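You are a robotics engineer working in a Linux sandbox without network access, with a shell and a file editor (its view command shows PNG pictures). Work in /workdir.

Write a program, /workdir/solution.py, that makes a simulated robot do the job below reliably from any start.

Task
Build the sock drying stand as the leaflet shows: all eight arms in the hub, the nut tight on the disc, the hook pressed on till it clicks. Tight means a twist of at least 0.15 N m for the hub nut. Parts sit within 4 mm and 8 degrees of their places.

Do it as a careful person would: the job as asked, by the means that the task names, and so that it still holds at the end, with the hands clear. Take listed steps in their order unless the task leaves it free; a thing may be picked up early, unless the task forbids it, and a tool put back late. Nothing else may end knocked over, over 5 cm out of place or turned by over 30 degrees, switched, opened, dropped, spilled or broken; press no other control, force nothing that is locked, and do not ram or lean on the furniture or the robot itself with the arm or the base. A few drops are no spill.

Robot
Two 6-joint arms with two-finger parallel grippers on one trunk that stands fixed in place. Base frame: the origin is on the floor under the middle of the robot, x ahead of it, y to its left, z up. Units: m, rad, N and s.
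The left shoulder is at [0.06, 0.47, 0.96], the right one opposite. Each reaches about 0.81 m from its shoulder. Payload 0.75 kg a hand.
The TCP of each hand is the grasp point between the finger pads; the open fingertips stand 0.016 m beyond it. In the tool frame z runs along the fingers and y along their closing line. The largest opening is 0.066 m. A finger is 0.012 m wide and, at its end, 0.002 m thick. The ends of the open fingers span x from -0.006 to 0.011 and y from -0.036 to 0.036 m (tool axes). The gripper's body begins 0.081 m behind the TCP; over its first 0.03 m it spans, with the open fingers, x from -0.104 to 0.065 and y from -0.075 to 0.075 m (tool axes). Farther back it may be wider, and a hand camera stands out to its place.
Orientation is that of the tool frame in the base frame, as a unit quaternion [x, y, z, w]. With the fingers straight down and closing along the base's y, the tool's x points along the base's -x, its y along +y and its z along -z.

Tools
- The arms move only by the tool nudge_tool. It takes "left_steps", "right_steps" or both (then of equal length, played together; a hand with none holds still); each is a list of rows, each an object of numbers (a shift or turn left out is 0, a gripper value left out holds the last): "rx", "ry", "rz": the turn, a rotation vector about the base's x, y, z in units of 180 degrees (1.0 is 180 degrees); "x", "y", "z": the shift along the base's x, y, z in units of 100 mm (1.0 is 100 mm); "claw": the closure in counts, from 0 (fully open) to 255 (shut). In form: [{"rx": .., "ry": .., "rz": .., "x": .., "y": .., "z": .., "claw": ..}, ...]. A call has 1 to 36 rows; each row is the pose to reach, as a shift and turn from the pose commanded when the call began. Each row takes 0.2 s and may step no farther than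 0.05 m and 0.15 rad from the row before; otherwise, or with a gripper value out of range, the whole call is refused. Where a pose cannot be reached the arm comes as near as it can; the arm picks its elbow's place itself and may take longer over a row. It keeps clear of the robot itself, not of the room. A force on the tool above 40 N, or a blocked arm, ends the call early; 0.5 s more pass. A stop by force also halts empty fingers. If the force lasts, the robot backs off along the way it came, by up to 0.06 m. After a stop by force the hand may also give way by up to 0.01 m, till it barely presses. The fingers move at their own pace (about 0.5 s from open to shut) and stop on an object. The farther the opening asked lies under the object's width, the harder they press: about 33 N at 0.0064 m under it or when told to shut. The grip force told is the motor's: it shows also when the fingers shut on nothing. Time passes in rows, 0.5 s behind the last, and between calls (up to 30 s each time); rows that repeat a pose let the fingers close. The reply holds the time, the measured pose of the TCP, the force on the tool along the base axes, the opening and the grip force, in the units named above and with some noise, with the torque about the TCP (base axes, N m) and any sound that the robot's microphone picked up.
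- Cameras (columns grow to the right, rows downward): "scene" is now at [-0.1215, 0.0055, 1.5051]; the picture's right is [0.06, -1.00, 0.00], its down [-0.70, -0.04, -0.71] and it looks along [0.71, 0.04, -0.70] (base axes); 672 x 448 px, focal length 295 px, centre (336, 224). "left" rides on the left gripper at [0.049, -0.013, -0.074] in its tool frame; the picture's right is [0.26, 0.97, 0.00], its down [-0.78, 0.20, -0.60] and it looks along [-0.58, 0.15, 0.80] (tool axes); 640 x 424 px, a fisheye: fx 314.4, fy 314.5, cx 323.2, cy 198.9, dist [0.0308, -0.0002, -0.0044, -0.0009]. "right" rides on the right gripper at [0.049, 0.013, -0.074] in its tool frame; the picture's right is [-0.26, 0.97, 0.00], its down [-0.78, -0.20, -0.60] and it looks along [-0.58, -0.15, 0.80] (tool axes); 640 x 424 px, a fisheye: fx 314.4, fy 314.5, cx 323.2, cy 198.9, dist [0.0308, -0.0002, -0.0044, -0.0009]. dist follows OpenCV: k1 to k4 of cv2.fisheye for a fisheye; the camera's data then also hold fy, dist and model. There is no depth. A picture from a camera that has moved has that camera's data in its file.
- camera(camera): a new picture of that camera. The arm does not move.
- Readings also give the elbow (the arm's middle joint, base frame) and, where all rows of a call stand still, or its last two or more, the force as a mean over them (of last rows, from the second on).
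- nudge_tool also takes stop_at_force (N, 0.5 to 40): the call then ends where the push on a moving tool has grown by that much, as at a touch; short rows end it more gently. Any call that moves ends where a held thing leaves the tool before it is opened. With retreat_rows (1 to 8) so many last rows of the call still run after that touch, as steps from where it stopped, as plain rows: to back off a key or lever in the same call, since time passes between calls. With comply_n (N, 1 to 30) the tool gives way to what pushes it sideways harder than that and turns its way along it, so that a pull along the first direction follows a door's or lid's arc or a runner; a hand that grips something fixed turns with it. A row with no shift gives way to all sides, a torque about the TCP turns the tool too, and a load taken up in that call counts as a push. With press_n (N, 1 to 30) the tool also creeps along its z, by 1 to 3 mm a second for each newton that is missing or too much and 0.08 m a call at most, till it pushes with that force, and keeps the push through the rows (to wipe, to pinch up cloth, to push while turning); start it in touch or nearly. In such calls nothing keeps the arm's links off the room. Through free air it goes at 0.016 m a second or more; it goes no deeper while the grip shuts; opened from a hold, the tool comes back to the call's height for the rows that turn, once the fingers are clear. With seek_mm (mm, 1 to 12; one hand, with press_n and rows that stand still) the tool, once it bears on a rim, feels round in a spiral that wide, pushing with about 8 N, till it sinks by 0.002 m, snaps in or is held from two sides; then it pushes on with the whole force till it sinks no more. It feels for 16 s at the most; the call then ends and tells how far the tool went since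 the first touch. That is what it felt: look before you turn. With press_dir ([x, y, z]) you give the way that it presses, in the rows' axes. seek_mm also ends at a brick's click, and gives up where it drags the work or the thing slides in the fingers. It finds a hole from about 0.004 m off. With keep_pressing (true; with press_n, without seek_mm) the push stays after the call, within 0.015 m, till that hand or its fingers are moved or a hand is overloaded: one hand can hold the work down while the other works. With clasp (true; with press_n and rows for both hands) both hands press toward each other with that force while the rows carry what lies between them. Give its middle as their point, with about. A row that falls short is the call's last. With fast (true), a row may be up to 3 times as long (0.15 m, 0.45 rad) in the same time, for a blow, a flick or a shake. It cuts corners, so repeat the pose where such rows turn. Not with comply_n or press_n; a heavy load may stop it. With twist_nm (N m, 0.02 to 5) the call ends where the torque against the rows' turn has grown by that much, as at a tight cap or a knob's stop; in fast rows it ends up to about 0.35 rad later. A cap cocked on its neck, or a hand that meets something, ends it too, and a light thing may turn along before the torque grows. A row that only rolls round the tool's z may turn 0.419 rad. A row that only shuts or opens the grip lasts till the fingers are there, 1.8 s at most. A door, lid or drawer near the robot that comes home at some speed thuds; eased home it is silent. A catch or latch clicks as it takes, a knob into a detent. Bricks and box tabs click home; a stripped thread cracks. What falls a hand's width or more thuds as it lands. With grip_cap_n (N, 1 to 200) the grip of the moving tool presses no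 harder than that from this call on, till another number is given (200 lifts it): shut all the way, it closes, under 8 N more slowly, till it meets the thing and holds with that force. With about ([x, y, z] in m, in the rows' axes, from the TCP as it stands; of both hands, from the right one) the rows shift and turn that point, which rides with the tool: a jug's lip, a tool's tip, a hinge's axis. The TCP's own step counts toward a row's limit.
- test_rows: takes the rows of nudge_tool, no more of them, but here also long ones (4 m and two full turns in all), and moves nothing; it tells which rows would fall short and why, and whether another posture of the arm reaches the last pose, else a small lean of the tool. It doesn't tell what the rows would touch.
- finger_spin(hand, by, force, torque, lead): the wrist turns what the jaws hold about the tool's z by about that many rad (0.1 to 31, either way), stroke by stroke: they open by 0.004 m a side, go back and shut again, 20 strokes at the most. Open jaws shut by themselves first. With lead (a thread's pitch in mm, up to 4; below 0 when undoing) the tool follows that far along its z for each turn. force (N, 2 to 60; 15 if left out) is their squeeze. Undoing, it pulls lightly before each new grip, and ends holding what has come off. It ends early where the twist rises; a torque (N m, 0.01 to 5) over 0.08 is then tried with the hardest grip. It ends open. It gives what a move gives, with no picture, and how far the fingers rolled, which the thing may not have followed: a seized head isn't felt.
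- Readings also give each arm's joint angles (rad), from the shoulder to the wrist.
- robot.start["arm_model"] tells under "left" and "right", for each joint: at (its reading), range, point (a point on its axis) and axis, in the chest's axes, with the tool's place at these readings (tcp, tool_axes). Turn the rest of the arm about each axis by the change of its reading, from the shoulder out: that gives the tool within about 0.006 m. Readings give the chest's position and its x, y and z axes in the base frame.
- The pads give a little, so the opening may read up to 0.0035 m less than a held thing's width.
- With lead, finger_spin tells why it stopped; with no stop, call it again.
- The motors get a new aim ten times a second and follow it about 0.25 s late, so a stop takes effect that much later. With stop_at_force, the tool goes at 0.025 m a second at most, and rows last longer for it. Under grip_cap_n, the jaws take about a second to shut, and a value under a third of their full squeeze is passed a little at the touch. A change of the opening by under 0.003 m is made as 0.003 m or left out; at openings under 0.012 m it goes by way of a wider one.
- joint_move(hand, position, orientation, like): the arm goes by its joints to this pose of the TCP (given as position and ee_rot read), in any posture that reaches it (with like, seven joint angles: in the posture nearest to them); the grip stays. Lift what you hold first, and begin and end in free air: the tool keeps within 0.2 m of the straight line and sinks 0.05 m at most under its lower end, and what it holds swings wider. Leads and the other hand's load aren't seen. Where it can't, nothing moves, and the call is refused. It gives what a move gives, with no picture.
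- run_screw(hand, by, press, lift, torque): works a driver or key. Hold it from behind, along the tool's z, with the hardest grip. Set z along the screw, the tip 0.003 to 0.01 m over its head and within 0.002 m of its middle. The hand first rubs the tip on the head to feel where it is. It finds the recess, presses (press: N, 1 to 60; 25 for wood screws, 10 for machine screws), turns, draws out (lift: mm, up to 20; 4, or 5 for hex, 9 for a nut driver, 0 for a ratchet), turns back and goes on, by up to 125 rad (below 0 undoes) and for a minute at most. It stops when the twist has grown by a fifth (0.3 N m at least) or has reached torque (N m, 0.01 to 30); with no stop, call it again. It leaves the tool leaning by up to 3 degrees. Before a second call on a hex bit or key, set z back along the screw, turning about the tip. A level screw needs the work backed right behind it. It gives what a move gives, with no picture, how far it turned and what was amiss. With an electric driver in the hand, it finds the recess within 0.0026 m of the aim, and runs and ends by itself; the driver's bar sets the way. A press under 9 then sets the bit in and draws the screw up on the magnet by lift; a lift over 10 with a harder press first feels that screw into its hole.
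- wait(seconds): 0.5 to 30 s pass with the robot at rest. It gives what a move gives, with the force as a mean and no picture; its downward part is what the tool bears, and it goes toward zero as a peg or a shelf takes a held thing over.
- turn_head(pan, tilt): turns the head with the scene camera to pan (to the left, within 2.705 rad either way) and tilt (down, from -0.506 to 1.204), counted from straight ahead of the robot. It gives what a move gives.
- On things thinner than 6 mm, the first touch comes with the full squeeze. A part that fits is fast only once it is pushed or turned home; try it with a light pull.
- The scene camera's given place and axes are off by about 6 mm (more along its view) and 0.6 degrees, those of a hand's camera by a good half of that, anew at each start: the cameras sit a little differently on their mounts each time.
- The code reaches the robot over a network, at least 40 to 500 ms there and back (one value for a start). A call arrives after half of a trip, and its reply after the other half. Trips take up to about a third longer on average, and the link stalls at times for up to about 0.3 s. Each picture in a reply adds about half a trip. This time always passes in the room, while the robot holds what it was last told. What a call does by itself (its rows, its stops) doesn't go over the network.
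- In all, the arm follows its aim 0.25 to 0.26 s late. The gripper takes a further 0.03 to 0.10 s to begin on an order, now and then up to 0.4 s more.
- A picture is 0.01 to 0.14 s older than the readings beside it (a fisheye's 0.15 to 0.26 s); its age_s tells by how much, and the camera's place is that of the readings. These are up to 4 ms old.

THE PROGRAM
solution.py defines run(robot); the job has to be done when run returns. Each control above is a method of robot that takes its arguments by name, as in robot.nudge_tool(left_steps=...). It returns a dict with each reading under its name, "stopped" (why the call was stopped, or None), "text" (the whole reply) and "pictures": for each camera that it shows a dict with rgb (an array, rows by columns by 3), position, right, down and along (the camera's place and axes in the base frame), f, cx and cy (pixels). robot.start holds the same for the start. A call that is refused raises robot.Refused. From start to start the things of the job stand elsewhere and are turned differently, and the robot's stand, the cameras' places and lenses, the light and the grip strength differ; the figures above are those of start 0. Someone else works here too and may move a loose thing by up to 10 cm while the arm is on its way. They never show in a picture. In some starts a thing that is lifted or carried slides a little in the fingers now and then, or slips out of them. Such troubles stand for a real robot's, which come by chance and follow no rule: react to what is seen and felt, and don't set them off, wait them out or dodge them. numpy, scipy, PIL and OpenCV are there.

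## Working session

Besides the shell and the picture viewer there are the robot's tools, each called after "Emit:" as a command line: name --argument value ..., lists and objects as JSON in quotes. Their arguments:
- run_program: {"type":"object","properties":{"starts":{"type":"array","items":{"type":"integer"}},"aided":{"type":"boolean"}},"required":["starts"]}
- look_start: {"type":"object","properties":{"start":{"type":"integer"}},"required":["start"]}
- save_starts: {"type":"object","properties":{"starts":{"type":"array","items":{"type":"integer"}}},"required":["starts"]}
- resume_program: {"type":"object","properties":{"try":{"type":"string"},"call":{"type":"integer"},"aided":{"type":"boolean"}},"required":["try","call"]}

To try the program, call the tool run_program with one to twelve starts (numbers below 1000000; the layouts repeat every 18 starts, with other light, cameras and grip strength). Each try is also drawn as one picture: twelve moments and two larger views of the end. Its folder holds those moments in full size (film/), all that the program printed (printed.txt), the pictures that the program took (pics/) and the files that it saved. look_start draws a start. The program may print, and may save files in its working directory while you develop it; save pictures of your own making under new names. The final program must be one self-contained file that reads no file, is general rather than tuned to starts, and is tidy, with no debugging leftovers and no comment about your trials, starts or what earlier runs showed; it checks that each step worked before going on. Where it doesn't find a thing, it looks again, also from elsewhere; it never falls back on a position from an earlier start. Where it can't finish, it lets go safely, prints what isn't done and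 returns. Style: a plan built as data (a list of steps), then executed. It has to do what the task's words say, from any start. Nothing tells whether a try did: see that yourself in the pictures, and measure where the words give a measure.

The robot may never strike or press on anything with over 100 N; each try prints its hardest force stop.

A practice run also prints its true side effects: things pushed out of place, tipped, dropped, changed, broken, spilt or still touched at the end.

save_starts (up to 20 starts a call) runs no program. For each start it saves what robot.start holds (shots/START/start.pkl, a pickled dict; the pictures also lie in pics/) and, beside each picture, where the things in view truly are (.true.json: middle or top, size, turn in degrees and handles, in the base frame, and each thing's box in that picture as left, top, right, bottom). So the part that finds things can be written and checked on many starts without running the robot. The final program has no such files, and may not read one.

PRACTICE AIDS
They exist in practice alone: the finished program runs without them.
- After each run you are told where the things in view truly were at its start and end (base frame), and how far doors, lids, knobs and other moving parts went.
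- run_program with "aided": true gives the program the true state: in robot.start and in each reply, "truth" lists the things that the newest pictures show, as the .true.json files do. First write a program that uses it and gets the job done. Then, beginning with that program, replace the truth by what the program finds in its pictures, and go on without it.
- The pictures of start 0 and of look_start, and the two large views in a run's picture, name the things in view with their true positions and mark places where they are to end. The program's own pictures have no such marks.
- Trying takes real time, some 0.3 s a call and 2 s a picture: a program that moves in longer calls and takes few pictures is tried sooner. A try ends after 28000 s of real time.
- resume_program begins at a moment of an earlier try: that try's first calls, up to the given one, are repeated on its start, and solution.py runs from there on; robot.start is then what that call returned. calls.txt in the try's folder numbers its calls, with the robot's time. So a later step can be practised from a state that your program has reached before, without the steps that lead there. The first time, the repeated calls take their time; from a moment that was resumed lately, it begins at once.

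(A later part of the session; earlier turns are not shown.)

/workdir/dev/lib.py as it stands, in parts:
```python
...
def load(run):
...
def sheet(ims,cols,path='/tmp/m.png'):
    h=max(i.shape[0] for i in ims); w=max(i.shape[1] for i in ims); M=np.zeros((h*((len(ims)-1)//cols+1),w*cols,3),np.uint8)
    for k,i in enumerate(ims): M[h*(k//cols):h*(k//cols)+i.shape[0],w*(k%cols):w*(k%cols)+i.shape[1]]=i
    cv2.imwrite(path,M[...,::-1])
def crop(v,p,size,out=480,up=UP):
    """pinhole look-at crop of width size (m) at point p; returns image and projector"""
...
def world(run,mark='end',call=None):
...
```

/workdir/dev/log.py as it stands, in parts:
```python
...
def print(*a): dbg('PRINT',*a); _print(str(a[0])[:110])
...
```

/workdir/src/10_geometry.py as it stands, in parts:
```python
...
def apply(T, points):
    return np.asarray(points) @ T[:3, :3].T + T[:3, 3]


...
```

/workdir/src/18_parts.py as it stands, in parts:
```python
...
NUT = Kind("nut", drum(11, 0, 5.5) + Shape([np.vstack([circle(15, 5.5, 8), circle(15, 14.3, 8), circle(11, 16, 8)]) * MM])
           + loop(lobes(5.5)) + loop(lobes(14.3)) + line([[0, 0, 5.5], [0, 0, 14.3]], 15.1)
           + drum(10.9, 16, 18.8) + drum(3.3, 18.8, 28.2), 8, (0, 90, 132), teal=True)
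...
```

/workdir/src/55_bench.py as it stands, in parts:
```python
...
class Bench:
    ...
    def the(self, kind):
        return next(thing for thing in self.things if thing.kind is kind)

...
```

```bash
cd /workdir && cat src/60_moves.py src/65_handling.py
```

```text
# ---------------------------------------------------------------- getting about

DOWN = np.diag([-1.0, 1, -1, 1])


def attitude(azimuth, lean=0.0, roll=0.0):
    """The tool's axes with the fingers down, then leant so that they point toward the azimuth."""
    return turn("z", azimuth) @ turn("y", -lean) @ DOWN @ turn("z", roll)


def beside_shoulder(arm, ahead, inward, up, azimuth, lean, roll):
    """A tool pose from the shoulder, mirrored for the right arm (m and degrees)."""
    side = np.sign(arm.shoulder_read[1, 3])
    return arm.shoulder_read @ shift(ahead, -side * inward, up) @ attitude(*DEG * np.r_[side * azimuth, lean, side * roll])


PARKED = (0.21, -0.12, 0.14, 30, 0, 0)
GLANCES = [(0.30, -0.04, 0.11, -25, 22, 0), (0.40, 0.03, 0.04, -60, 30, 0), (0.34, -0.03, 0.04, -120, 30, -60),
           (0.19, 0.42, 0.04, -90, 20, -100), (0.24, 0.22, 0.04, -40, 35, -80), (0.36, 0.37, 0.06, -40, 35, -25),
           (0.30, 0.35, 0.03, 0, -15, 0), (0.39, 0.17, 0.03, -30, -15, 0), (0.16, 0.29, 0.16, -10, 20, -10),
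           (0.45, 0.08, 0.07, -10, 5, 10), (0.38, 0.17, 0.12, -10, 25, 30), (0.34, 0.25, 0.09, -30, 10, 60),
           (0.42, 0.11, 0.04, 0, 35, 95), (0.28, 0.22, 0.04, 80, 30, 110)]


class Mover:
    """Moves the arms about the bench without touching anything, and looks for things."""

    def __init__(self, robot):
        self.rig = Rig(robot)
        self.arms = list(self.rig.arms.values())
        self.bench = Bench(self.rig)

    def other(self, arm):
        return self.arms[1 - self.arms.index(arm)]

    def get_bearings(self):
        """Looks at the room from many sides, well above the table, to calibrate the robot and find the things."""
        def go(arm, place):
            arm.play(arm.aims([arm.solve(beside_shoulder(arm, *place))]), 0.24)

        for arm in self.arms:
            q = arm.joints()
            arm.jump(np.r_[q[0], q[1] - 0.2, q[2:] + [0.1, 0, 0.1, 0]])
            go(arm, PARKED)
        views = []
        for pan, tilt in ((0.35, 0.75), (-0.35, 0.75), (0, 0.85)):
            self.rig.call("turn_head", pan=pan, tilt=tilt)
            views.append(self.rig.look("scene"))
        for arm in self.arms:
            for place in GLANCES:
                go(arm, place)
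                views.append(self.rig.look(arm.side))
            go(arm, PARKED)
        agreeing = self.rig.calibrate(views)
        dbg('agree', agreeing, *[fmt(np.r_[a.offset, between(a.mount_read, a.mount), between(a.shoulder_read, a.shoulder)] * 1e3, '%.0f') + ';' for a in self.arms])
        if np.median(agreeing) < 30:
            raise Failure("the pictures do not agree with each other")
        self.bench.survey(views)

    def room(self, arm, q, opening, others, enough=0.03):
        """How clear the arm and its load are at these joint angles."""
        *hand, forearm, upper = arm.bodies(q, opening)
        hand += self.bench.load(arm, q)
        return self.bench.room(hand + [forearm], others, clearance(hand, [upper], enough))

    def travel(self, arm, T, opening=None):
        """Brings the tool to a pose by a clear way: straight through the joints, or over what is between."""
        start, goal = arm.joints(), arm.reach(T)
        width = max(arm.opening(), opening or 0)
        others = self.bench.bodies() + self.other(arm).bodies() + self.bench.load(self.other(arm))
        ends = [(q, self.room(arm, q, width, others)) for q in (start, goal)]
        lever = np.array([0.55, 0.55, 0.45, 0.25, 0.25, 0.13])

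        def clear(a, b):
            for q in np.linspace(a, b, int(np.linalg.norm((b - a) * lever) / 0.025) + 2)[1:]:
                need = min([0.028] + [gap - 2 * MM + 0.12 * max(np.linalg.norm((q - end) * lever) - 0.05, 0)
                                      for end, gap in ends])
                if self.room(arm, q, width, others) < need:
                    return False
            return True

        stops = np.array([start, goal] + self.retreats(arm, start) + self.retreats(arm, goal))
        lengths = np.linalg.norm((stops[:, None] - stops) * lever, axis=2) + 0.02
        is_clear = functools.cache(lambda a, b: clear(stops[a], stops[b]))
        while True:
            toward = shortest_path(lengths, indices=1, return_predecessors=True)[1]
            if toward[0] < 0:
                raise Failure(f"the {arm.side} arm has no clear way")
            route = [0]
            while route[-1] != 1:
                route.append(toward[route[-1]])
            blocked = next((leg for leg in itertools.pairwise(route) if not is_clear(*leg)), None)
            if blocked is None:
                break
            lengths[blocked] = lengths[blocked[::-1]] = np.inf
        dbg('   travel', arm.side, route, fmt(goal, '%.2f'), 'room', fmt([e[1] * 1e3 for e in ends], '%.0f'))
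        arm.trim = np.zeros(6)
        arm.play(arm.aims(stops[route[1:]]), 0.16 if arm.held else 0.22, opening)

    @staticmethod
    def retreats(arm, q):
        """Postures with the wrist higher or nearer than at q, and the hand turned the same way if it can be."""
        wrist = forward(np.eye(4), q)[1][4]
        postures = []
        for rise, share in ((0.05, 1), (0.1, 0.95), (0.17, 0.85), (0.26, 0.7), (0.34, 0.55), (0.05, 0.7), (0.16, 0.55)):
            radius = max(share * np.linalg.norm(wrist[:2]), 0.2)
            raised = backward(np.eye(4), shift(radius, 0, wrist[2] + rise + HAND))
            posture = np.r_[q[0], raised[1:3], q[3], q[4] + np.cos(q[3]) * np.sum(q[1:3] - raised[1:3]), q[5]]
            if np.isfinite(posture).all():
                postures.append(np.clip(posture, *(arm.limits.T + arm.offset + [[0.03], [-0.03]])))
        return postures

    def park(self, arm):
        T = beside_shoulder(arm, *PARKED)
        if np.linalg.norm(between(arm.tool(), T)) > 0.1:
            self.travel(arm, T, None if arm.held else OPEN)
        if not arm.in_step:
            arm.jump(arm.solve(T))

    def viewpoints(self, arm, point, elevations, distances, keep_from=(), across=np.zeros(3)):
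        """Tool poses, the best first, from which the hand's camera sees the point, if it can across a direction."""
        sight = unit([-0.25, -6 * arm.mount[1, 3], 1])
        sideways = unit(np.cross(sight, [1, 0, 0]))
        eye_to_tool = inverse(pose(arm.mount[:3, 3], np.c_[np.cross(sideways, sight), sideways, sight]))
        ways = list(itertools.product(range(0, 360, 15), enumerate(elevations), enumerate(distances), range(0, 360, 60)))
        poses = np.array([pose(point) @ attitude(azimuth * DEG, (90 - elevation) * DEG, roll * DEG) @ shift(z=-distance)
                          for azimuth, (_, elevation), (_, distance), roll in ways]) @ eye_to_tool
        joints = backward(arm.shoulder, poses)
        costs = (arm.strain(poses) + [0.4 * way[1][0] + 0.3 * way[2][0] for way in ways]
                 + 0.25 * np.nan_to_num(np.abs(joints - arm.joints()).max(1)) + (poses[:, :3, :3] @ sight @ across) ** 2)
        busy = self.other(arm).bodies() + list(keep_from)
        others = self.bench.bodies() + busy + self.bench.load(self.other(arm))
        screens = [(shape, T, 0) for shape, T in others]
        for k in np.argsort(costs)[:np.isfinite(costs).sum()]:
            eye = apply(poses[k], arm.mount[:3, 3])
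            near = point[None] + 0.045 * unit(eye - point)
            if not hidden(near, eye, screens, 3 * MM).any() and self.room(arm, joints[k], OPEN, others) > 0.025:
                yield poses[k]

    def watch(self, arm, point, elevations=(60, 45, 75, 30), distances=(0.17, 0.22, 0.3), **wishes):
        """Points an empty hand's camera at the point. Tells whether it could."""
        for T in itertools.islice(self.viewpoints(arm, point, elevations, distances, **wishes), 0, 12, 4):
            try:
                self.travel(arm, T, OPEN)
                return True
            except Failure as failure:
                print(f"Looking from elsewhere, as {failure}.")
        return False

    def nearer_arm(self, point):
        return min(self.arms, key=lambda arm: np.linalg.norm(point - arm.shoulder[:3, 3]) + bool(arm.held))

    def inspect(self, thing, spread, arm=None, point=None):
        """Takes a close look at a thing. Tells whether it is about where it should be."""
        point = thing.middle if point is None else point
        arm = arm or self.nearer_arm(point)
        self.park(self.other(arm))
        return self.watch(arm, point) and self.bench.refit(thing, [self.rig.look(arm.side)], spread)

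    def seek(self, thing):
        """Looks for a thing that is not where it was: first round that place, then all over the table."""
        height, views = self.bench.height, []
        spots = [np.array([x, y, height]) for x in (0.34, 0.56) for y in (-0.42, -0.16, 0.1, 0.36)]
        last_seen = thing.last_seen if thing.pose is None else thing.middle
        if last_seen is not None:
            spots.sort(key=lambda spot: np.linalg.norm(spot - last_seen))
            spots.insert(0, np.r_[last_seen[:2], height])
        for spot in spots:
            arm = self.nearer_arm(spot)
            self.park(self.other(arm))
            eyes, aimed = [], spot + 0.06 * thing.fitted * UP
            for T in self.viewpoints(arm, aimed, (62, 50, 75), (0.3, 0.36, 0.24)):
                eye = apply(T, arm.mount[:3, 3])
                if all(np.linalg.norm(eye - other) > 0.15 for other in eyes):
                    eyes.append(eye)
                    self.travel(arm, T, OPEN)
                    views.append(self.rig.look(arm.side))
                if len(eyes) == 3:
                    break
            if eyes and self.bench.find_near(thing, views, spot):
                return
        raise Failure(f"the {thing.kind.name} is nowhere to be seen")


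# ---------------------------------------------------------------- taking and putting down

@dataclasses.dataclass(eq=False)
class Grip:
    """A way to hold a thing: the tool's pose in it, the width between the pads, and how much it is disliked.

    Far off, the fingers may come at it a little askew; the thing then rights itself between them."""
    pose: np.ndarray
    width: float
    cost: float
    askew: np.ndarray = None


def grips(place, width, azimuths, leans, depth, cost, skews=(0,)):
    """Grips of a place that lies depth beyond the tool's point (mm and degrees). A lean above 0 has the camera below."""
    def tool(azimuth, lean, skew):
        return (pose(np.multiply(place, MM)) @ turn("z", azimuth * DEG) @ turn("x", skew * DEG)
                @ attitude(0, lean * DEG) @ shift(z=-depth * MM))

    return [Grip(tool(azimuth, lean, 0), width * MM, cost(lean) + (skew / 7) ** 2, tool(azimuth, lean, skew))
            for azimuth in azimuths for lean in leans for skew in skews]


SQUARE, ROUND, FLATS = range(0, 360, 90), range(0, 360, 15), np.arange(22.5, 360, 45)
LEANS = range(-120, 121, 10)
GRIPS = {
    FOOT: grips((0, 0, 44), 40, ROUND, (-60, -50, -40, 40, 50, 60), 4, lambda lean: 0),
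    POLE: grips((0, 0, 130), 16, SQUARE, LEANS, 3, lambda lean: ((lean + 25) / 90) ** 2 + (lean > 10)),
    HUB: grips((0, 0, 50), 58, ROUND, LEANS, 3, lambda lean: ((lean + 15) / 70) ** 2),
    PEG_ARM: grips((20, 0, 8), 8, (0,), range(-50, 51, 5), 9, lambda lean: (lean / 40) ** 2, (-9, -6, -3, 0, 3, 6, 9)),
    DISC: grips((0, 0, 6.5), 54, ROUND, range(-60, 61, 5), 12, lambda lean: (lean / 50) ** 2),
    NUT: grips((0, 0, 10), 29, FLATS, LEANS, 10, lambda lean: (lean / 50) ** 2),
    HOOK: grips((0, 0, 9), 18, (90, 270), [a for a in LEANS if abs(a) >= 50], 10, lambda lean: ((abs(lean) - 60) / 50) ** 2),
}
PULL_OUT = {FOOT: 0.0, POLE: 0.035, PEG_ARM: 0.07}
STAND_OFF = 0.045


def jaw_gap(width):
    """How far the fingers open to go round something of this width."""
    return min(1.3 * width + 0.01, OPEN)


class Site:
    """Poses at which a thing is to be taken or left, and what each grip of each arm costs there."""

    def __init__(self, mover, thing, poses, rise, choices, taking):
        self.mover, self.thing, self.poses, self.rise, self.choices = mover, thing, poses, rise, choices
        tools = np.array(poses) @ np.array([grip.askew if taking else grip.pose for grip in choices])[:, None]
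        self.tools = np.array([tools, tools @ shift(z=-STAND_OFF), shift(z=rise) @ tools])
        low = (tools[..., 2, :3] @ PALM.corners.T).min(-1) + tools[..., 2, 3] < mover.bench.height + 6 * MM
        self.costs = np.array([arm.strain(self.tools).max(0) + np.where(low, np.inf, 0) for arm in mover.arms])
        self.checked = np.zeros(self.costs.shape, bool)

    def check(self, index):
        """Adds to a cost how tight the place is for the hand. Tells whether that had been done already."""
        if self.checked[index]:
            return True
        arm, grip, bench = self.mover.arms[index[0]], self.choices[index[1]], self.mover.bench
        others, own = bench.bodies(self.thing), [(self.thing.kind.shape, self.poses[index[2]])]
        postures = [arm.bodies(arm.solve(T), jaw_gap(grip.width)) for T in self.tools[:, index[1], index[2]]]
        fingers = min(bench.room(bodies[:2], others, 0.004) for bodies in postures)
        rest = min([bench.room(bodies[2:4], others, clearance(bodies[:3], bodies[4:])) for bodies in postures]
                   + [clearance(postures[0][2:3], own)])
        cramped = fingers < -1.5 * MM or rest < 6 * MM
        self.costs[index] += np.inf if cramped else 0.3 * np.exp(-fingers / MM) + 3 * np.exp(-rest / 0.008)
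        self.checked[index] = True
        return False


def best_carry(start, end):
    """The cheapest arm and grip that suit both sites: (cost, arm's number, grip's number, pose numbers), or None."""
    liking = np.array([grip.cost for grip in start.choices])
    while True:
        total = liking + start.costs.min(2) + end.costs.min(2)
        way = np.unravel_index(total.argmin(), total.shape)
        if not np.isfinite(total[way]):
            return None
        picks = [site.costs[way].argmin() for site in (start, end)]
        if start.check((*way, picks[0])) and end.check((*way, picks[1])):
            return total[way], *way, picks


class Handler(Mover):
    """Takes things, carries them and puts them down."""

    def site(self, thing, poses, rise=None, choices=None, taking=False):
        rise = PULL_OUT.get(thing.kind, 0.03) if rise is None else rise
        return Site(self, thing, poses, rise, choices or GRIPS[thing.kind], taking)

    def source(self, thing, choices=None):
        return self.site(thing, [thing.pose], None, choices, True)

    def approach(self, arm, thing, grip):
        """Brings the open fingers round a thing, after a last look at it from just before it. Returns the pose aimed at."""
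        dbg('grasp', thing.kind.name, arm.side, 'lean %.0f' % (angle_between(grip.pose[:3, 2], -UP) / DEG), 'x up %.2f' % grip.pose[2, 0], 'skew %.0f' % (angle_between(grip.pose[:3, 1], grip.askew[:3, 1]) / DEG), 'cost %.1f' % grip.cost)
        self.park(self.other(arm))
        self.travel(arm, thing.pose @ grip.askew @ shift(z=-STAND_OFF), jaw_gap(grip.width))
        turning = min(0.06, 2 * MM / thing.kind.shape.ball[1])
        spread = [2.5 * MM, 2.5 * MM, 1.5 * MM, 0.012, 0.012, turning if thing.kind.sides else 0.001]
        if not self.bench.refit(thing, [self.rig.look(arm.side)], spread):
            thing.lose()
            raise Failure(f"the {thing.kind.name} is not where it was")
        T, tips = thing.pose @ grip.askew, (0, 0, 0.01)
        arm.glide(T @ shift(z=-0.026))
        arm.settle(T @ shift(z=-0.023), (1.5 * MM, 2.5 * MM, 0.03), tips)
        arm.glide(T @ shift(z=-0.003), 0.06)
        arm.settle(T, (1.2 * MM, 1.2 * MM, 0.03), tips, tries=2)
        return T

    def grasp(self, arm, thing, grip):
        T = self.approach(arm, thing, grip)
        arm.grip(0)
        dbg('   shut', arm.opening(), arm.reading('grip_force'), fmt(1e3 * between(T, arm.tool())))
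        if not -4 * MM < arm.opening() - grip.width < 3 * MM:
            self.let_go(arm, grip.width)
            raise Failure(f"the fingers did not close on the {thing.kind.name}")
        off_centre = between(np.eye(4), inverse(T) @ arm.tool()) * [1, 0, 1, 0, 1, 0]
        arm.held, arm.hold, thing.holder = thing, inverse(grip.pose @ nudged(np.eye(4), off_centre)), None

    def take(self, arm, thing, grip):
        self.grasp(arm, thing, grip)
        arm.glide(shift(z=PULL_OUT.get(thing.kind, 0.03)) @ arm.tool(), 0.07)

    def see_hold(self, arm, views):
        """Finds how the held thing sits in the fingers now."""
        thing, tool = arm.held, views[0].tool
        thing.pose = tool @ arm.hold
        snug, slid = [MM, 0.5 * MM, MM, 0.01, 0.02, 0.01], [5 * MM, 0.5 * MM, 5 * MM, 0.015, 0.14, 0.015]
        found = arm.opening() > 2 * MM and self.bench.refit(thing, views, snug, tool @ shift(z=0.008), wider=slid)
        if not found:
            raise Failure(f"the {thing.kind.name} is not to be seen in the fingers")
        arm.hold = inverse(tool) @ thing.pose
        return found

    def let_go(self, arm, width=None):
        """Opens the fingers without strain on what they hold, and draws them back."""
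        if arm.held:
            arm.held.pose = arm.tool() @ arm.hold
        gap = jaw_gap(width or arm.opening())
        arm.held = None
        arm.relax(gap)
        tool = arm.tool()
        away = next((T for T in (tool @ shift(z=-d) for d in (STAND_OFF, 0.03, 0.02)) if arm.solve(T) is not None), tool)
        arm.glide(away)

    def free_spots(self, thing, radius, overhang=0.0):
        """Places of the table at which a disc of this radius lies clear of the rest, with the gap that is left."""
        bench = self.bench
        spots = np.array([(x, y, bench.height) for x in np.arange(0.24, 0.7, 0.005) for y in np.arange(-0.6, 0.6, 0.005)])
        gaps = bench.inset(spots) + overhang
        for shape, T in bench.bodies(thing):
            gaps = np.minimum(gaps, footprint_gap(shape, T, spots))
        return spots[gaps > radius], gaps[gaps > radius] - radius

    def fetch(self, thing, goals, rise, choices=None):
        """Takes a thing so that it can be brought to one of the goals, by way of the table if need be."""
        for _ in range(3):
            if thing.pose is None:
                self.seek(thing)
            start, end = self.source(thing, choices), self.site(thing, goals, rise, choices)
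            direct = best_carry(start, end)
            dbg('fetch', thing.kind.name, direct)
            relay = None if direct and direct[0] < 3 else self.best_relay(thing, end)
            if direct and (not relay or direct[0] < relay[0] + 2):
                self.take(self.arms[direct[1]], thing, start.choices[direct[2]])
                return self.arms[direct[1]]
            if not relay:
                break
            _, arm, grip, rest = relay
            self.take(arm, thing, grip)
            self.put_down(arm, rest)
        raise Failure(f"no grip brings the {thing.kind.name} to its place")

    def resting_poses(self, thing):
        """Poses in which a thing may be left on the table for a while."""
        spots, gaps = self.free_spots(thing, thing.kind.shape.ball[1] + 0.012)
        far = np.max([np.linalg.norm((spots - arm.shoulder[:3, 3])[:, :2], axis=1) for arm in self.arms], 0)
        chosen = []
        for spot in spots[np.argsort(far - np.minimum(gaps, 0.05))]:
            if len(chosen) < 8 and all(np.linalg.norm(spot - other) > 0.06 for other in chosen):
                chosen.append(spot)
        rests = {POLE: POLE.rests[1:], HOOK: HOOK.rests[:2]}.get(thing.kind, thing.kind.rests[:1])
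        return [pose(spot) @ turn("z", yaw * DEG) @ rest for spot in chosen for yaw in range(0, 360, 20) for rest in rests]

    def best_relay(self, thing, end):
        """The best way to put a thing down so that it can be taken anew for the site: (cost, arm, grip, pose)."""
        start, rests = self.source(thing), self.resting_poses(thing)
        leave, retake = self.site(thing, rests), self.site(thing, rests, None, end.choices)
        while True:
            legs = [(np.array([grip.cost for grip in far.choices]) + far.costs.min(2))[..., None] + near.costs
                    for near, far in ((leave, start), (retake, end))]
            total = sum(leg.min((0, 1)) for leg in legs)
            k = total.argmin()
            if not np.isfinite(total[k]):
                return None
            first, second = (np.unravel_index(leg[..., k].argmin(), leg.shape[:2]) for leg in legs)
            if (start.check((*first, 0)) and end.check((*second, end.costs[second].argmin()))
                    and leave.check((*first, k)) and retake.check((*second, k))):
                dbg('relay', total[k], first, second, fmt(rests[k][:3, 3] * 1e3))
                return total[k], self.arms[first[0]], start.choices[first[1]], rests[k]

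    def put_down(self, arm, rest):
        T = rest @ inverse(arm.hold)
        self.travel(arm, shift(z=0.03) @ T)
        self.see_hold(arm, [self.rig.look(arm.side)])
        T = rest @ inverse(arm.hold)
        arm.glide(shift(z=0.008) @ T)
        arm.settle(shift(z=0.008) @ T, (3 * MM, 2 * MM, 0.03))
        arm.glide(shift(z=-0.003) @ T, 0.03)
        self.let_go(arm)
```

```bash
cd /workdir && cat src/18_parts.py dev/log.py dev/lib.py d.sh build.sh dev/resume.py; ls runs/025_start6 runs/025_start6/pics
```

```text
# ---------------------------------------------------------------- the things of the job

@dataclasses.dataclass(eq=False)
class Kind:
    """A kind of thing: its shape, how many turns about its z look alike (0: all), and how it may lie."""
    name: str
    shape: Shape
    sides: int
    tilts: tuple = (0,)
    teal: bool = False

    def rests(self):
        """Its poses at rest on the plane z = 0, with its middle over the origin."""
        turned = [turn("x", tilt * DEG) @ pose(-self.shape.ball[0]) for tilt in self.tilts]
        return [shift(z=-apply(T, self.shape.cloud)[:, 2].min()) @ T for T in turned]


def square(half, z):
    return rectangle(-half, half, -half, half, z)


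def around(shape, count):
    return joined(shape.at(turn("z", 2 * np.pi * k / count)) for k in range(count))


def cone(radius0, z0, radius1, z1):
    return Shape([np.vstack([circle(radius0, z0, 20), circle(radius1, z1, 20)]) * MM]) + loop(circle(radius1, z1))


def plate(corners, half_width):
    """A flat piece in the plane y = 0, from its corners (x, z)."""
    return prism(*(np.insert(np.array(corners, float), 1, y, 1) for y in (-half_width, half_width)))


def lobes(z):
    return circle(1, z, 32) * np.c_[np.tile([[15.4], [14.9], [14.4], [14.9]], (8, 2)), np.ones(32)]


def peg(x):
    return plate([(x - 4.2, -48), (x + 4.2, -48), (x + 7.6, -6), (x - 7.6, -6)], 3.9)


BOW = [[15.1 * np.cos(a), 0, 43 + 15.1 * np.sin(a)] for a in np.linspace(-42, 190, 13) * DEG]
BAR = plate([(-4.9, 0), (126.5, 3.4), (126.5, 13.6), (-4.9, 13.6)], 3.95) + block(-4.4, 4.4, -3.3, 3.3, -17, 0)
HUB_SOCKET = Shape([np.vstack([square(8, 1), square(8, 2)]) * MM]) + loop(square(8.1, 0))

FOOT = Kind("foot", drum(75.3, 0, 9.5) + cone(75.3, 9.5, 71.4, 16) + drum(20, 16, 61) + loop(square(8.05, 61)), 4)
POLE = Kind("pole", prism(square(6.3, 0), square(7.9, 2.5)) + block(-7.9, 7.9, -7.9, 7.9, 2.5, 147.5)
            + prism(square(7.9, 147.5), square(6.3, 150)), 4, (0, 90))
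HUB = Kind("hub", drum(19, 0, 38) + drum(29, 38, 61.4) + drum(11, 61.4, 75) + drum(3.8, 75, 96.3) + HUB_SOCKET
           + around(loop(rectangle(14.75, 24.05, -3.7, 3.7, 61.4)), 8), 4, (0, 76, 90))
PEG_ARM = Kind("arm", BAR + peg(56) + peg(114.3), 1, (90, -90), teal=True)
DISC = Kind("disc", drum(26.9, 0.3, 9.6) + loop(circle(4.5, 0.3)) + loop(circle(4.5, 9.6)), 0)
NUT = Kind("nut", drum(11, 0, 5.5) + Shape([np.vstack([circle(15, 5.5, 8), circle(15, 14.3, 8), circle(11, 16, 8)]) * MM])
           + loop(lobes(5.5)) + loop(lobes(14.3)) + line([[0, 0, 5.5], [0, 0, 14.3]], 15.1)
           + drum(10.9, 16, 18.8) + drum(3.3, 18.8, 28.2), 8, (0, 90, 132), teal=True)
HOOK = Kind("hook", drum(8.9, 0, 16.4) + cone(8.9, 16.4, 6.8, 18) + loop(circle(3.9, 0))
            + wire(np.array([[0, 0, 18], [0, 0, 25.4]] + BOW), 2.65), 1, (98, -98, 0))
RACK = Kind("arm board", block(-90, 90, -140, 140, 0, 6) + block(-77.5, -53.5, -138, 138, 6, 62)
            + block(14, 24, -139, 139, 6, 62), 1)
BOARD = Kind("hub board", block(-85, 85, -125, 125, 0, 8) + drum(18, 8, 28).at(shift(0.045, 0.09))
             + drum(3, 8, 16).at(shift(-0.045, -0.085)), 1)
LEAFLET = Kind("leaflet", plate([(-96, 0), (45, 265), (47, 0)], 210), 1)

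RACK_SLOTS = [shift(-0.0653, 0.036 * (k - 3.5), 0.062) for k in range(8)]
CUP = shift(0.045, 0.09, 0.008)


import pickle, time, traceback, base64, zlib
np.set_printoptions(precision=4, suppress=True, linewidth=200, legacy='1.25')
fmt=lambda v,k='%5.1f':' '.join(k%x for x in np.ravel(v))
LOG=[]; TXT=[]; VIEWS=[]; DUMP={'marks':{}}; CLOCK=[0]; RESUME=None
def dbg(*a): TXT.append(f'[{len(LOG)} v{len(VIEWS)-1} {CLOCK[0]:.0f}s] '+' '.join(str(x) for x in a))
def note(views,kind,found):
    for k,v in enumerate(views): v.fits.append((kind.name,inverse(v.pose)@(found.pose if found.strays is None else pose(found.strays[k])@found.pose),found.merit))
    return ''
_print=print
def print(*a): dbg('PRINT',*a); _print(str(a[0])[:110])
_call=Rig.call
def _logged(self,name,**kw):
    try: r=_call(self,name,**kw)
    except Failure: LOG.append(dict(name=name,kw=kw,r={})); raise
    LOG.append(dict(name=name,kw=kw,r={k:v for k,v in r.items() if k!='pictures'})); CLOCK[0]=r.get('clock',CLOCK[0])
    if r.get('truth'): DUMP['truth']=r['truth']
    ex=[l for l in r['text'].split('\n') if not l.startswith(('left_','right_','chest','head','clock','taken','stops so')) and 'allow' not in l]
    if ex: dbg('   TEXT',str(ex)[:300])
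    return r
Rig.call=_logged
_look=Rig.look
def _looked(self,c):
    v=_look(self,c); v.truth=LOG[-1]['r'].get('truth'); v.call=len(LOG); v.n=len(VIEWS); v.fits=[]; v.hands=[(a.tool(),a.opening()) for a in self.arms.values()]; VIEWS.append(v)
    for old in VIEWS[-60:-59]: old.__dict__.pop('slopes',None)
    return v
Rig.look=_looked
_play=Arm.play
def _played(self,*a,**k):
    try: return _play(self,*a,**k)
    finally:
        if LOG: LOG[-1].update(side=self.side,aim=self.aim.copy(),q=self.joints(),sag=self.sag(self.joints()),way=self.way.copy())
Arm.play=_played
_hop=Arm.hop
def _hopped(self,*a,**k):
    try: return _hop(self,*a,**k)
    finally: LOG[-1].update(side=self.side,aim=self.aim.copy(),q=self.joints(),sag=self.sag(self.joints()),way=self.way.copy())
Arm.hop=_hopped
_init=Mover.__init__
def _inited(self,robot):
    global W
    W=self
    if RESUME is None: DUMP['start']={k:(v if k!='pictures' else {c:{**p,'rgb':np.zeros((1,1,3))} for c,p in v.items()}) for k,v in robot.start.items()}; return _init(self,robot)
    S=pickle.loads(zlib.decompress(base64.b64decode(RESUME))); DUMP['start']=S['start']; DUMP['base']=0
    class R: start=S['start']
    _init(self,R); self.rig.robot=robot; restore(self,S)
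    if 'left_position' in robot.start: self.rig.readings=robot.start
Mover.__init__=_inited
def restore(w,S):
    w.rig.readings=S['readings']; w.rig.head_mount=S['head']; b=w.bench; b.height,b.rim=S['height'],S['rim']; b.table_edge=Shape([],S['edge'].astype(float))
    for t,d in zip(b.things,S['things']): t.__dict__.update(d); t.holder={'foot':FOOT,'arm board':RACK,'hub board':BOARD}.get(d['holder']) if 'holder' in d else FOOT if d['fitted'] or t.kind is FOOT else RACK if t.kind is PEG_ARM else None
    for a,d in zip(w.arms,S['arms']): a.__dict__.update(d); a.held=None if d['held'] is None else b.things[d['held']]
def mark(name):
    b=W.bench; dbg('MARK',name)
    if b.rim is None: return
    DUMP['marks'][name]=pickle.loads(pickle.dumps(dict(call=len(LOG),start=DUMP['start'],readings={k:v for k,v in W.rig.readings.items() if k not in('pictures','truth')},head=W.rig.head_mount,height=b.height,rim=b.rim,edge=b.table_edge.edges[::2].astype(np.float16),
        things=[{k:v.name if isinstance(v,Kind) else v for k,v in t.__dict__.items() if k!='kind'} for t in b.things],
        arms=[{**{k:v for k,v in a.__dict__.items() if k not in('rig','limits')},'held':a.held and b.things.index(a.held)} for a in W.arms])))
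def save():
    open('dbg.txt','w').write('\n'.join(TXT)+'\n')
    DUMP['cal']={a.side:(a.offset,a.mount,a.shoulder) for a in W.arms}
    vs=[{k:x for k,x in v.__dict__.items() if k in ('camera','rgb','focal','centre','fisheye','read','pose','joints','tool','truth','call','n','hands','fits')} for v in VIEWS]
    for v in vs: v['rgb']=cv2.imencode('.jpg',v['rgb'],[cv2.IMWRITE_JPEG_QUALITY,97,cv2.IMWRITE_JPEG_SAMPLING_FACTOR,cv2.IMWRITE_JPEG_SAMPLING_FACTOR_444])[1].tobytes()
    pickle.dump(dict(log=LOG,views=vs,dump=DUMP),open('log.pkl','wb'))
def truth(*names):
    for t in DUMP.get('truth',[]):
        if any(n in t['name'] for n in names) and t['foot_top_z'][1]>0.85 or t['name'] in names: dbg('   TRUTH',t['name'],t['centre'],t['yaw'],t['tilt'],t['foot_top_z'])
experiment=globals().get('run')
def run(robot):
    t0=time.time()
    try: experiment(robot)
    except BaseException: dbg(traceback.format_exc()); _print(traceback.format_exc()[-120:])
    finally: mark('end'); dbg('cpu',time.process_time(),'wall',time.time()-t0); save()
import glob,pickle,time,sys,json,os
for _f in sorted(glob.glob('/workdir/src/*.py')): exec(compile(open(_f).read(),_f,'exec'))
np.set_printoptions(precision=4, suppress=True, linewidth=180)
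fmt=lambda v,k='%5.1f':' '.join(k%x for x in np.ravel(v))
def load(run):
    d=pickle.load(open(glob.glob(f'/workdir/runs/{run}/log.pkl')[0],'rb')); V=[]
    for x in d['views']:
        v=View.__new__(View); v.__dict__.update(x); v.rgb=cv2.imdecode(np.frombuffer(x['rgb'],np.uint8),1); v.screens=[]; v.stray=0.002 if v.camera=='scene' else 0.0005
        for side,(T,w) in zip(('left','right'),v.hands):
            if side==v.camera:
                v.tool=v.pose@inverse(d['dump']['cal'][side][1]); v.screens+=[(s,U,0.0008) for s,U in hand_bodies(v.tool,w)[:2]]
            else: v.screens+=[(s,U,0.002) for s,U in hand_bodies(T,w)]
        V.append(v)
    return d['log'],V,d['dump']
def sheet(ims,cols,path='/tmp/m.png'):
    h=max(i.shape[0] for i in ims); w=max(i.shape[1] for i in ims); M=np.zeros((h*((len(ims)-1)//cols+1),w*cols,3),np.uint8)
    for k,i in enumerate(ims): M[h*(k//cols):h*(k//cols)+i.shape[0],w*(k%cols):w*(k%cols)+i.shape[1]]=i
    cv2.imwrite(path,M[...,::-1])
def crop(v,p,size,out=480,up=UP):
    """pinhole look-at crop of width size (m) at point p; returns image and projector"""
    eye=v.pose[:3,3]; z=unit(p-eye); d=np.linalg.norm(p-eye)
    if abs(z@up)>0.995: up=-v.pose[:3,1]
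    x=unit(np.cross(z,up)); y=np.cross(z,x)
    g=(np.arange(out)-(out-1)/2)/out*size
    P=p+g[None,:,None]*x+g[:,None,None]*y
    uv=v.project(P).astype(np.float32)
    im=cv2.remap(v.rgb,uv[...,0],uv[...,1],cv2.INTER_CUBIC)
    def pr(Q):
        L=(Q-eye)@np.c_[x,y,z]; return L[...,:2]/L[...,2:]*d/size*out+(out-1)/2
    return im,pr
def tr(V,name,i=0,k=31): return ([t for t in V[k].truth if t['name']==name] or [t for v in V for t in v.truth or [] if t['name']==name])[i]
def tp(t): return pose([*t['centre'][:2],t['foot_top_z'][0]])@turn('z',t['yaw']*DEG)
def load_old(run):
    d=pickle.load(open(f'/workdir/runs/{run}/log.pkl','rb'))
    class R: start=d[0][2]; Refused=KeyError
    rig=Rig(R); V=[]
    if '17' in run:
        rig.arms['left'].calibrate(np.r_[32,-11,2.5,-60,41,15,-0.9,1.8,-2.4,7,-1,0,np.zeros(6)]*1e-3)
        rig.arms['right'].calibrate(np.r_[-2,-6,2,39,-25,-39,-3.8,0.1,4.2,3,3,-1,np.zeros(6)]*1e-3)
    for name,kw,rep,_ in d[1:]:
        if name=='camera':
            R.camera=lambda camera,rep=rep: rep
            v=rig.look(kw['camera']); v.truth=rep.get('truth'); v.n=len(V); v.hands=[(a.tool(),a.opening()) for a in rig.arms.values()]; V.append(v)
        elif 'left_position' in rep: rig.readings=rep
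    return V
def overlay(v,shape,T,size=None,out=400,p=None,screens=(),label=''):
    c,r=shape.ball; p=apply(T,c) if p is None else p
    im,pr=crop(v,p,size or 2.2*r,out); P=Probe(shape,T,v,screens,4)
    if P.count:
        h,_=P.match(np.zeros(6),1.0)
        for q,hh in zip(pr(P.points),h): cv2.circle(im,tuple(int(x) for x in q*16),16,(0,0,255) if hh>0.3 else (255,0,0),-1,cv2.LINE_AA,4)
    cv2.putText(im,f'{v.n}{v.camera[0]} {label}',(5,20),0,0.6,(255,0,255),1); return im
def measure(build,par,free,sets,rounds=6,stray=0.0007):
    """sets: list of [T, views]"""
    par=dict(par)
    for it in range(rounds):
        S=build(**par); Ds=[build(**{**par,k:par[k]+1e-4}).edges for k in free]; n=len(free); blur=[2,1.5,1.2,1,0.8,0.8,0.8,0.8][it]
        H=np.eye(n)/3.0**2; g=np.zeros(n); back=[]
        for s in sets:
            T,views=s[:2]; m=6+3*len(views); A=np.zeros((n+m,n+m)); b=np.zeros(n+m)
            A[n:,n:]=np.diag(np.r_[[0.01]*3,[0.05]*3,[stray]*(m-6)]**-2.)
            if len(s)==2: s.append(np.zeros((len(views),6)))
            b[n+6:]=-s[2][:,:3].ravel()/stray**2
            for k,v in enumerate(views):
                Tk=nudged(T,s[2][k]); P=Probe(S,Tk,v,(),8)
                if not P.count: continue
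                h,miss=P.match(np.zeros(6),blur); eye=apply(inverse(Tk),v.pose[:3,3]); J=np.zeros((P.count,n+m)); o=outline(S.edges[P.samples],eye)
                for j,E in enumerate(Ds): J[:,j]=np.sum((outline(E[P.samples],eye)-o)@T[:3,:3].T*P.by_step[:,:3],1)*1e4
                J[:,n:n+6]=P.by_step; J[:,n+6+3*k:n+9+3*k]=P.by_step[:,:3]; w=P.weight*h/(h+0.25)/blur**2
                A+=J.T*w@J; b+=J.T*w@miss
            L=np.linalg.inv(A[n:,n:]); H+=A[:n,:n]-A[:n,n:]@L@A[n:,:n]; g+=b[:n]-A[:n,n:]@L@b[n:]; back.append((L@b[n:],L@A[n:,:n]))
        d=np.linalg.solve(H,g)
        for k,x in zip(free,d): par[k]+=x
        for s,(u,W) in zip(sets,back):
            e=u-W@d; s[0]=nudged(s[0],e[:6]); s[2][:,:3]+=e[6:].reshape(-1,3)
    print('  '+'  '.join(f'{k}={par[k]:.2f}±{e:.2f}' for k,e in zip(free,np.sqrt(np.diag(np.linalg.inv(H))))))
    return par
def near(V,p,dmax=0.25):
    return sorted([v for v in V if np.linalg.norm(p-v.pose[:3,3])<dmax and v.shows(v.project(p),25) and not hidden(p[None],v.pose[:3,3],v.screens,0.004)[0]],key=lambda v:np.linalg.norm(p-v.pose[:3,3]))
import copy
def seen_from(v,T):
    w,back=copy.copy(v),inverse(T); w.pose=back@v.pose; w.screens=[(s,back@U,m) for s,U,m in v.screens]; return w
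View.seen_from=seen_from
def dbg(*a):
    if VERBOSE: print(*a)
VERBOSE=True
def note(*a): return ''
def plot(sets,title='',size=(400,300),lines=False):
    im=np.full((size[1],size[0],3),255,np.uint8); A=np.vstack([np.c_[x,y] for x,y in sets if len(x)]); lo,hi=A.min(0),A.max(0); pad=(hi-lo)*0.08+1e-9; lo-=pad; hi+=pad
    P=lambda x,y:(int((x-lo[0])/(hi[0]-lo[0])*size[0]),int((hi[1]-y)/(hi[1]-lo[1])*size[1]))
    for d in (0,1):
        st=10**np.floor(np.log10((hi[d]-lo[d])/4)); st*=5 if (hi[d]-lo[d])/st>20 else 2 if (hi[d]-lo[d])/st>9 else 1
        for v in np.arange(np.ceil(lo[d]/st),hi[d]/st)*st:
            a,b=(P(v,lo[1]),P(v,hi[1])) if d==0 else (P(lo[0],v),P(hi[0],v)); cv2.line(im,a,b,(220,220,220)); cv2.putText(im,'%g'%round(v,6),(a[0]+1,a[1]-3),0,0.35,(0,0,0))
    for (x,y),c in zip(sets,itertools.cycle([(255,0,0),(0,150,0),(0,0,255),(200,150,0),(200,0,200),(0,170,170),(0,0,0),(130,130,130)])):
        for p in zip(x,y): cv2.circle(im,P(*p),2,c,-1)
        if lines: cv2.polylines(im,[np.array([P(*p) for p in zip(x,y)])],False,c)
    cv2.putText(im,title,(40,14),0,0.5,(0,0,0)); return im
def world(run,mark='end',call=None):
    d=pickle.load(open(glob.glob(f'/workdir/runs/{run}*/log.pkl')[0],'rb')); S=d['dump']['marks'][mark]
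    class R: start=S['start']; Refused=KeyError
    w=Builder(R); w.rig.readings=S['readings']; w.rig.head_mount=S['head']; b=w.bench; b.height,b.rim=S['height'],S['rim']; b.table_edge=Shape([],S['edge'].astype(float))
    for t,e in zip(b.things,S['things']): t.__dict__.update(e); t.holder={'foot':FOOT,'arm board':RACK,'hub board':BOARD}.get(e['holder']) if 'holder' in e else FOOT if e['fitted'] or t.kind is FOOT else RACK if t.kind is PEG_ARM else None
    for a,e in zip(w.arms,S['arms']): a.__dict__.update(e); a.held=None if e['held'] is None else b.things[e['held']]
    if call: w.rig.readings=next(c['r'] for c in d['log'][call-1::-1] if 'left_position' in c['r'])
    return w
#!/bin/sh
# d.sh [run glob] [grep -v pattern]
f=$(ls -d /workdir/runs/${1:-*} | tail -1); echo $f; grep -Ev '^    |^  File.*(run|experiment|lambda.)$' $f/dbg.txt | grep -Ev "${2:-XXXX}" | cut -c1-190 | sed 's/  */ /g'
#!/bin/sh
cd /workdir
if [ -n "$1" ]; then cat src/*.py dev/log.py "$@" > solution.py; else cat src/*.py | grep -v '^ *dbg(' > solution.py; fi
python3 -m py_compile solution.py
import sys,pickle,zlib,base64,glob,os
run,name=sys.argv[1:3]; d=glob.glob(f'/workdir/runs/{run}*')[0]
P=pickle.load(open(d+'/log.pkl','rb')); S=P['dump']['marks'][name]
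base=int(open(d+'/calls.txt').read().strip().split('\n')[-1].split()[0])-len(P['log'])
open('/workdir/dev/state.py','w').write('RESUME=%r\nFROM=%r\n'%(base64.b64encode(zlib.compress(pickle.dumps(S))).decode(),name)); print(os.path.basename(d),'call',S['call']+base)
runs/025_start6:
calls.txt
dbg.txt
film
film.png
log.pkl
pics
printed.txt
solution.py

runs/025_start6/pics:
573_right.json
573_right.png
575_right.json
575_right.png
577_right.json
577_right.png
579_right.json
579_right.png
581_right.json
581_right.png
583_right.json
583_right.png
592_right.json
592_right.png
593_left.json
593_left.png
597_right.json
597_right.png
598_left.json
598_left.png
606_left.json
606_left.png
```

```bash
cd /workdir && ./d.sh '025*' | tail -32; cat > /tmp/a.py <<'E'
exec(open('/workdir/dev/lib.py').read())
L,V,D=load('025*')
print(len(V),[ (v.n,v.camera,v.call) for v in V])
print(L[-1]['r'].keys()); print(L[-1]['r']['text']); print(L[-2]['r']['text'])
w=world('025','on'); p=apply(w.bench.the(NUT).pose,(0,0,0.025))
ims=[crop(v,p,0.08,420)[0] for v in V[-4:]]
sheet(ims,2)
E
python3 /tmp/a.py; cat runs/025_start6/printed.txt; ls runs/025_start6/film
```

```text
[10 v4 809s] refit hook m 0.57 s 73 0.1 -0.2 -0.1 -0.2 3.8 -9.6 
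[12 v4 812s] settled 0 0.9 -0.6 1.4 6.4 -4.2 -6.5 | trim -4 -5 3 6 -4 0
[14 v4 814s] settled 0 -0.2 -0.2 0.7 -6.3 3.0 4.3 | trim -2 -3 -1 -0 4 1
[15 v4 815s] shut 0.0169 33.1 -1.6 -0.4 -1.8 4.4 3.7 -4.4
[16 v4 816s] travel right [0, 3, 10, 1] 1.29 0.49 1.62 -1.63 1.15 2.08 room 14 16
[17 v4 824s] travel left [0, 1] -0.49 0.53 1.57 -1.49 1.27 0.94 room 30 27
[20 v6 829s] refit hook m 0.41 s 52 0.6 0.1 -0.9 1.8 -8.2 -0.3 
[20 v6 829s] refit nut m 0.53 s 88 -1.0 -0.1 -0.3 1.8 4.2 9.0 
[22 v6 831s] settled 0 0.5 -0.1 0.3 5.2 -1.3 -4.8 | trim -0 2 -3 1 4 4
[24 v8 831s] refit hook m 0.42 s 57 -0.0 0.0 -0.0 1.8 4.0 -3.4 
[24 v8 831s] refit nut m 0.50 s 86 0.1 0.1 -0.6 -0.0 0.3 1.0 
[28 v8 835s] settled 3 -0.4 -0.3 1.5 1.3 10.1 4.7 | trim -1 -5 -3 0 -0 -0
[28 v8 835s] MARK lined
[29 v8 836s] feel 0.3 1.1 -0.7 6.9 -1.4 1.5 [1.5 0.9 3.1]
[30 v8 837s] feel 1.1 -0.5 -3.0 5.0 -2.5 -17.0 [-1.5 -8.6 1.6]
[31 v8 838s] feel -0.5 0.1 -7.4 -4.3 6.6 25.2 [ 1.9 9.2 -2.4]
[32 v9 838s] TRUTH sock stand hook [0.388, -0.008, 1.003] 98.0 1 [0.972, 1.035]
[32 v9 838s] MARK on
[33 v9 839s] EXP 3 -0.4 -0.7 1.1 -4.3 2.2 20.4 [1.3 5. 1.7] 0.0169
[34 v9 840s] EXP 6 0.2 0.2 0.8 0.6 1.8 15.0 [-0.9 -5.5 11.3] 0.0169
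[35 v9 841s] EXP 9 -1.1 -0.8 0.8 4.3 13.2 18.6 [ 2.8 5.3 11.7] 0.0169
[36 v9 842s] EXP 12 -0.7 0.1 0.7 5.7 13.8 14.9 [-0.6 -4.6 21.8] 0.0169
[37 v9 844s] EXP 15 -0.6 0.0 0.5 5.3 14.0 14.7 [ 2.4 3.9 29.4] 0.0169
[38 v9 845s] EXP 18 -0.4 0.0 0.4 5.5 15.0 15.3 [ 3.9 4.3 35.9] 0.0169
[39 v9 846s] TEXT ['stopped in row 3 (right hand): the force on the tool passed its limit at 42 N (the readings are from after the stop); the commanded pose is now the measured one']
[39 v9 846s] Traceback (most recent call last):
 File "solution.py", line 1915, in _played
 File "solution.py", line 988, in play
<run_path>.Stopped: stopped in row 3 (right hand): the force on the tool passed its limit at 42 N (the readings are from after the stop); the commanded pose is now the measured one

[39 v9 846s] MARK end
[39 v9 846s] cpu 7.495325251 wall 98.39194464683533
10 [(0, 'right', 2), (1, 'right', 4), (2, 'right', 6), (3, 'right', 8), (4, 'right', 10), (5, 'right', 19), (6, 'left', 20), (7, 'right', 23), (8, 'left', 24), (9, 'left', 32)]
dict_keys(['stopped', 'text', 'clock', 'left_position', 'left_ee_rot', 'left_ft_force', 'left_mean force', 'left_wrist_torque', 'left_gripper_width', 'left_grip_force', 'left_joint angles', 'left_elbow', 'right_position', 'right_ee_rot', 'right_ft_force', 'right_mean force', 'right_wrist_torque', 'right_gripper_width', 'right_grip_force', 'right_joint angles', 'right_elbow', "right joints allow a turn about the tool's z of", 'chest position', 'chest axes', 'head pan, tilt', 'stops so far', 'stopped in row 3 (right hand)', 'truth'])
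clock: 846.0
left_position: [0.4, 0.0641, 0.984]
left_ee_rot: [0.317, 0.733, -0.601, 0.039]
left_ft_force: [-2.1, 0.2, -0.3]
left_mean force: [-6.21, 4.0, 1.29]
left_wrist_torque: [0.03, -0.07, 0.04]
left_gripper_width: 0.0655
left_grip_force: 0.0
left_joint angles: [0.508, 0.529, 0.0, 1.566, 1.405, 1.292, -0.951]
left_elbow: [0.237, 0.371, 1.189]
right_position: [0.3839, -0.0228, 0.9761]
right_ee_rot: [-0.028, 0.783, 0.046, 0.62]
right_ft_force: [-1.3, -2.6, 1.0]
right_mean force: [3.46, 3.82, 40.51]
right_wrist_torque: [-0.05, 0.13, 0.04]
right_gripper_width: 0.0169
right_grip_force: 33.0
right_joint angles: [1.272, 0.511, 0.0, 1.665, -1.607, 1.107, 2.175]
right_elbow: [0.118, -0.2799, 1.1928]
right joints allow a turn about the tool's z of: [0.873, -5.236]
chest position: [-0.0, 0.0001, 0.96]
chest axes: [[1.0, 0.0, 0.0], [0.0, 1.0, 0.0], [0.0, 0.0, 1.0]]
head pan, tilt: [-0.002, 0.85]
stops so far: 1, the hardest at 42 N
stopped in row 3 (right hand): the force on the tool passed its limit at 42 N (the readings are from after the stop); the commanded pose is now the measured one
clock: 844.9
left_position: [0.4, 0.0641, 0.984]
left_ee_rot: [0.317, 0.733, -0.601, 0.039]
left_ft_force: [-6.8, 4.7, 1.1]
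left_mean force: [-6.39, 3.77, 1.35]
left_wrist_torque: [0.09, 0.07, -0.05]
left_gripper_width: 0.0655
left_grip_force: 0.0
left_joint angles: [0.508, 0.529, 0.0, 1.566, 1.405, 1.293, -0.951]
left_elbow: [0.237, 0.371, 1.189]
right_position: [0.3834, -0.0221, 0.9754]
right_ee_rot: [-0.029, 0.784, 0.047, 0.618]
right_ft_force: [3.9, 4.3, 35.9]
right_mean force: [2.77, 3.13, 35.43]
right_wrist_torque: [0.04, -0.67, 0.27]
right_gripper_width: 0.0169
right_grip_force: 32.9
right_joint angles: [1.274, 0.511, 0.0, 1.665, -1.606, 1.103, 2.175]
right_elbow: [0.1179, -0.2799, 1.192]
right joints allow a turn about the tool's z of: [0.873, -5.236]
chest position: [-0.0003, 0.0001, 0.96]
chest axes: [[1.0, 0.0, 0.0004], [0.0, 1.0, 0.0], [-0.0004, 0.0, 1.0]]
head pan, tilt: [-0.002, 0.85]
on the tool passed its limit at 42 N (the readings are from after the stop); the commanded pose is now the measured one

00_789s.png
01_789s.png
02_789s.png
03_831s.png
04_831s.png
05_831s.png
06_831s.png
07_831s.png
08_831s.png
09_846s.png
10_846s.png
11_846s.png
```

View /tmp/m.png

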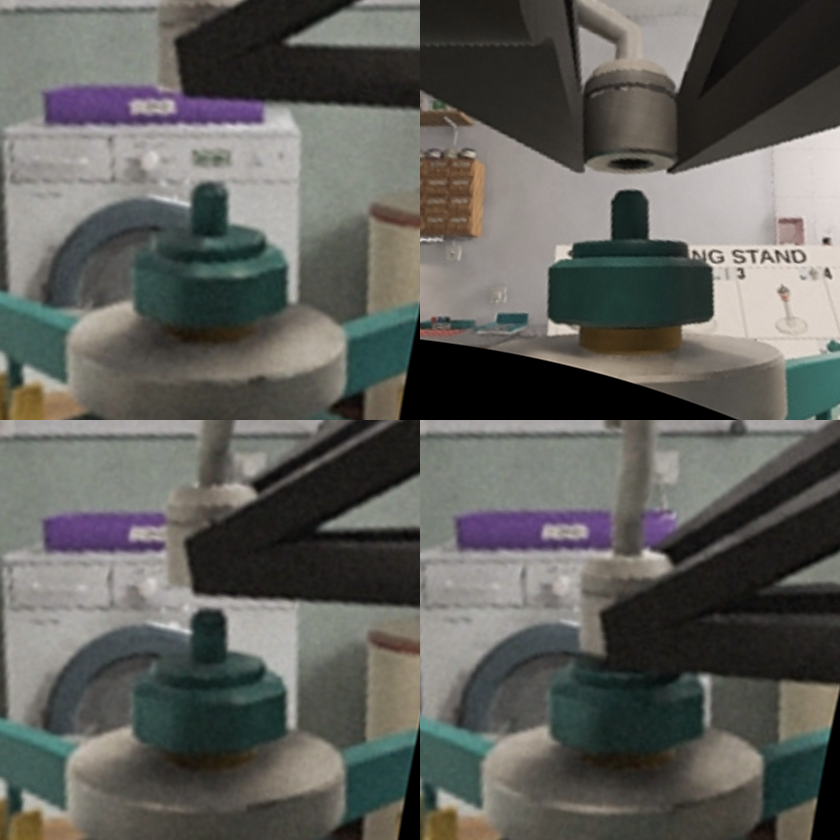

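```bash
cd /workdir && cat > /tmp/a.py <<'E'
exec(open('/workdir/dev/lib.py').read())
import collections
c=collections.Counter()
for f in sorted(glob.glob('/workdir/runs/0[12]*/log.pkl')):
    d=pickle.load(open(f,'rb'))
    for x in d['log']:
        for k,v in x['r'].items():
            if not k.startswith(('left','right','chest','head','clock','text','stop','truth')): c[(f[14:17],k,str(v)[:50])]+=1
for k,v in c.items():
    if not k[1].startswith('taken'): print(k,v)
E
python3 /tmp/a.py | head -30; sed -n '/FINGER/,$p' src/15_shapes.py; grep -n "FINGER\|PALM\|def hand_bodies" src/*.py
```

```text
('013', 'the right tool went since the first touch', '[0.0017, 0.0059, -0.0021]') 1
('013', 'the right tool went since the first touch', '[0.0013, -0.0038, -0.0024]') 1
('013', 'the right tool went since the first touch', '[-0.0001, 0.0061, -0.0019]') 1
('021', 'fingers rolled', '2.67') 1
('021', 'strokes', '5') 1
('021', 'fingers rolled', '0.052') 1
('021', 'strokes', '3') 1
FINGER = (prism(rectangle(-4, 7.5, 0, 2, 16), rectangle(-11, 20, 0, 18, -42))
          + prism(rectangle(-11, 24, 0, 19, -42), rectangle(-13, 29, 0, 26, -52))
          + prism(rectangle(-13, 29, 0, 26, -52), rectangle(-15, 20, 0, 27, -81)))
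OTHER_FINGER = FINGER.at(np.diag([1.0, -1, 1, 1]))
PALM = (block(-32, 32, -75, 75, -125, -81) + block(-104, -32, -32, 32, -150, -81)
        + block(32, 65, -32, 32, -115, -66) + block(-35, 35, -35, 35, -225, -125))
FOREARM_LINK = block(-35, 35, -35, 35, -300, 30)
UPPER_LINK = block(-30, 45, -45, 45, 0, 335)


def hand_bodies(tool, opening):
    return [(FINGER, tool @ shift(y=opening / 2)), (OTHER_FINGER, tool @ shift(y=-opening / 2)), (PALM, tool)]


src/15_shapes.py:140:FINGER = (prism(rectangle(-4, 7.5, 0, 2, 16), rectangle(-11, 20, 0, 18, -42))
src/15_shapes.py:143:OTHER_FINGER = FINGER.at(np.diag([1.0, -1, 1, 1]))
src/15_shapes.py:144:PALM = (block(-32, 32, -75, 75, -125, -81) + block(-104, -32, -32, 32, -150, -81)
src/15_shapes.py:150:def hand_bodies(tool, opening):
src/15_shapes.py:151:    return [(FINGER, tool @ shift(y=opening / 2)), (OTHER_FINGER, tool @ shift(y=-opening / 2)), (PALM, tool)]
src/65_handling.py:51:        low = (tools[..., 2, :3] @ PALM.corners.T).min(-1) + tools[..., 2, 3] < mover.bench.height + 6 * MM
```

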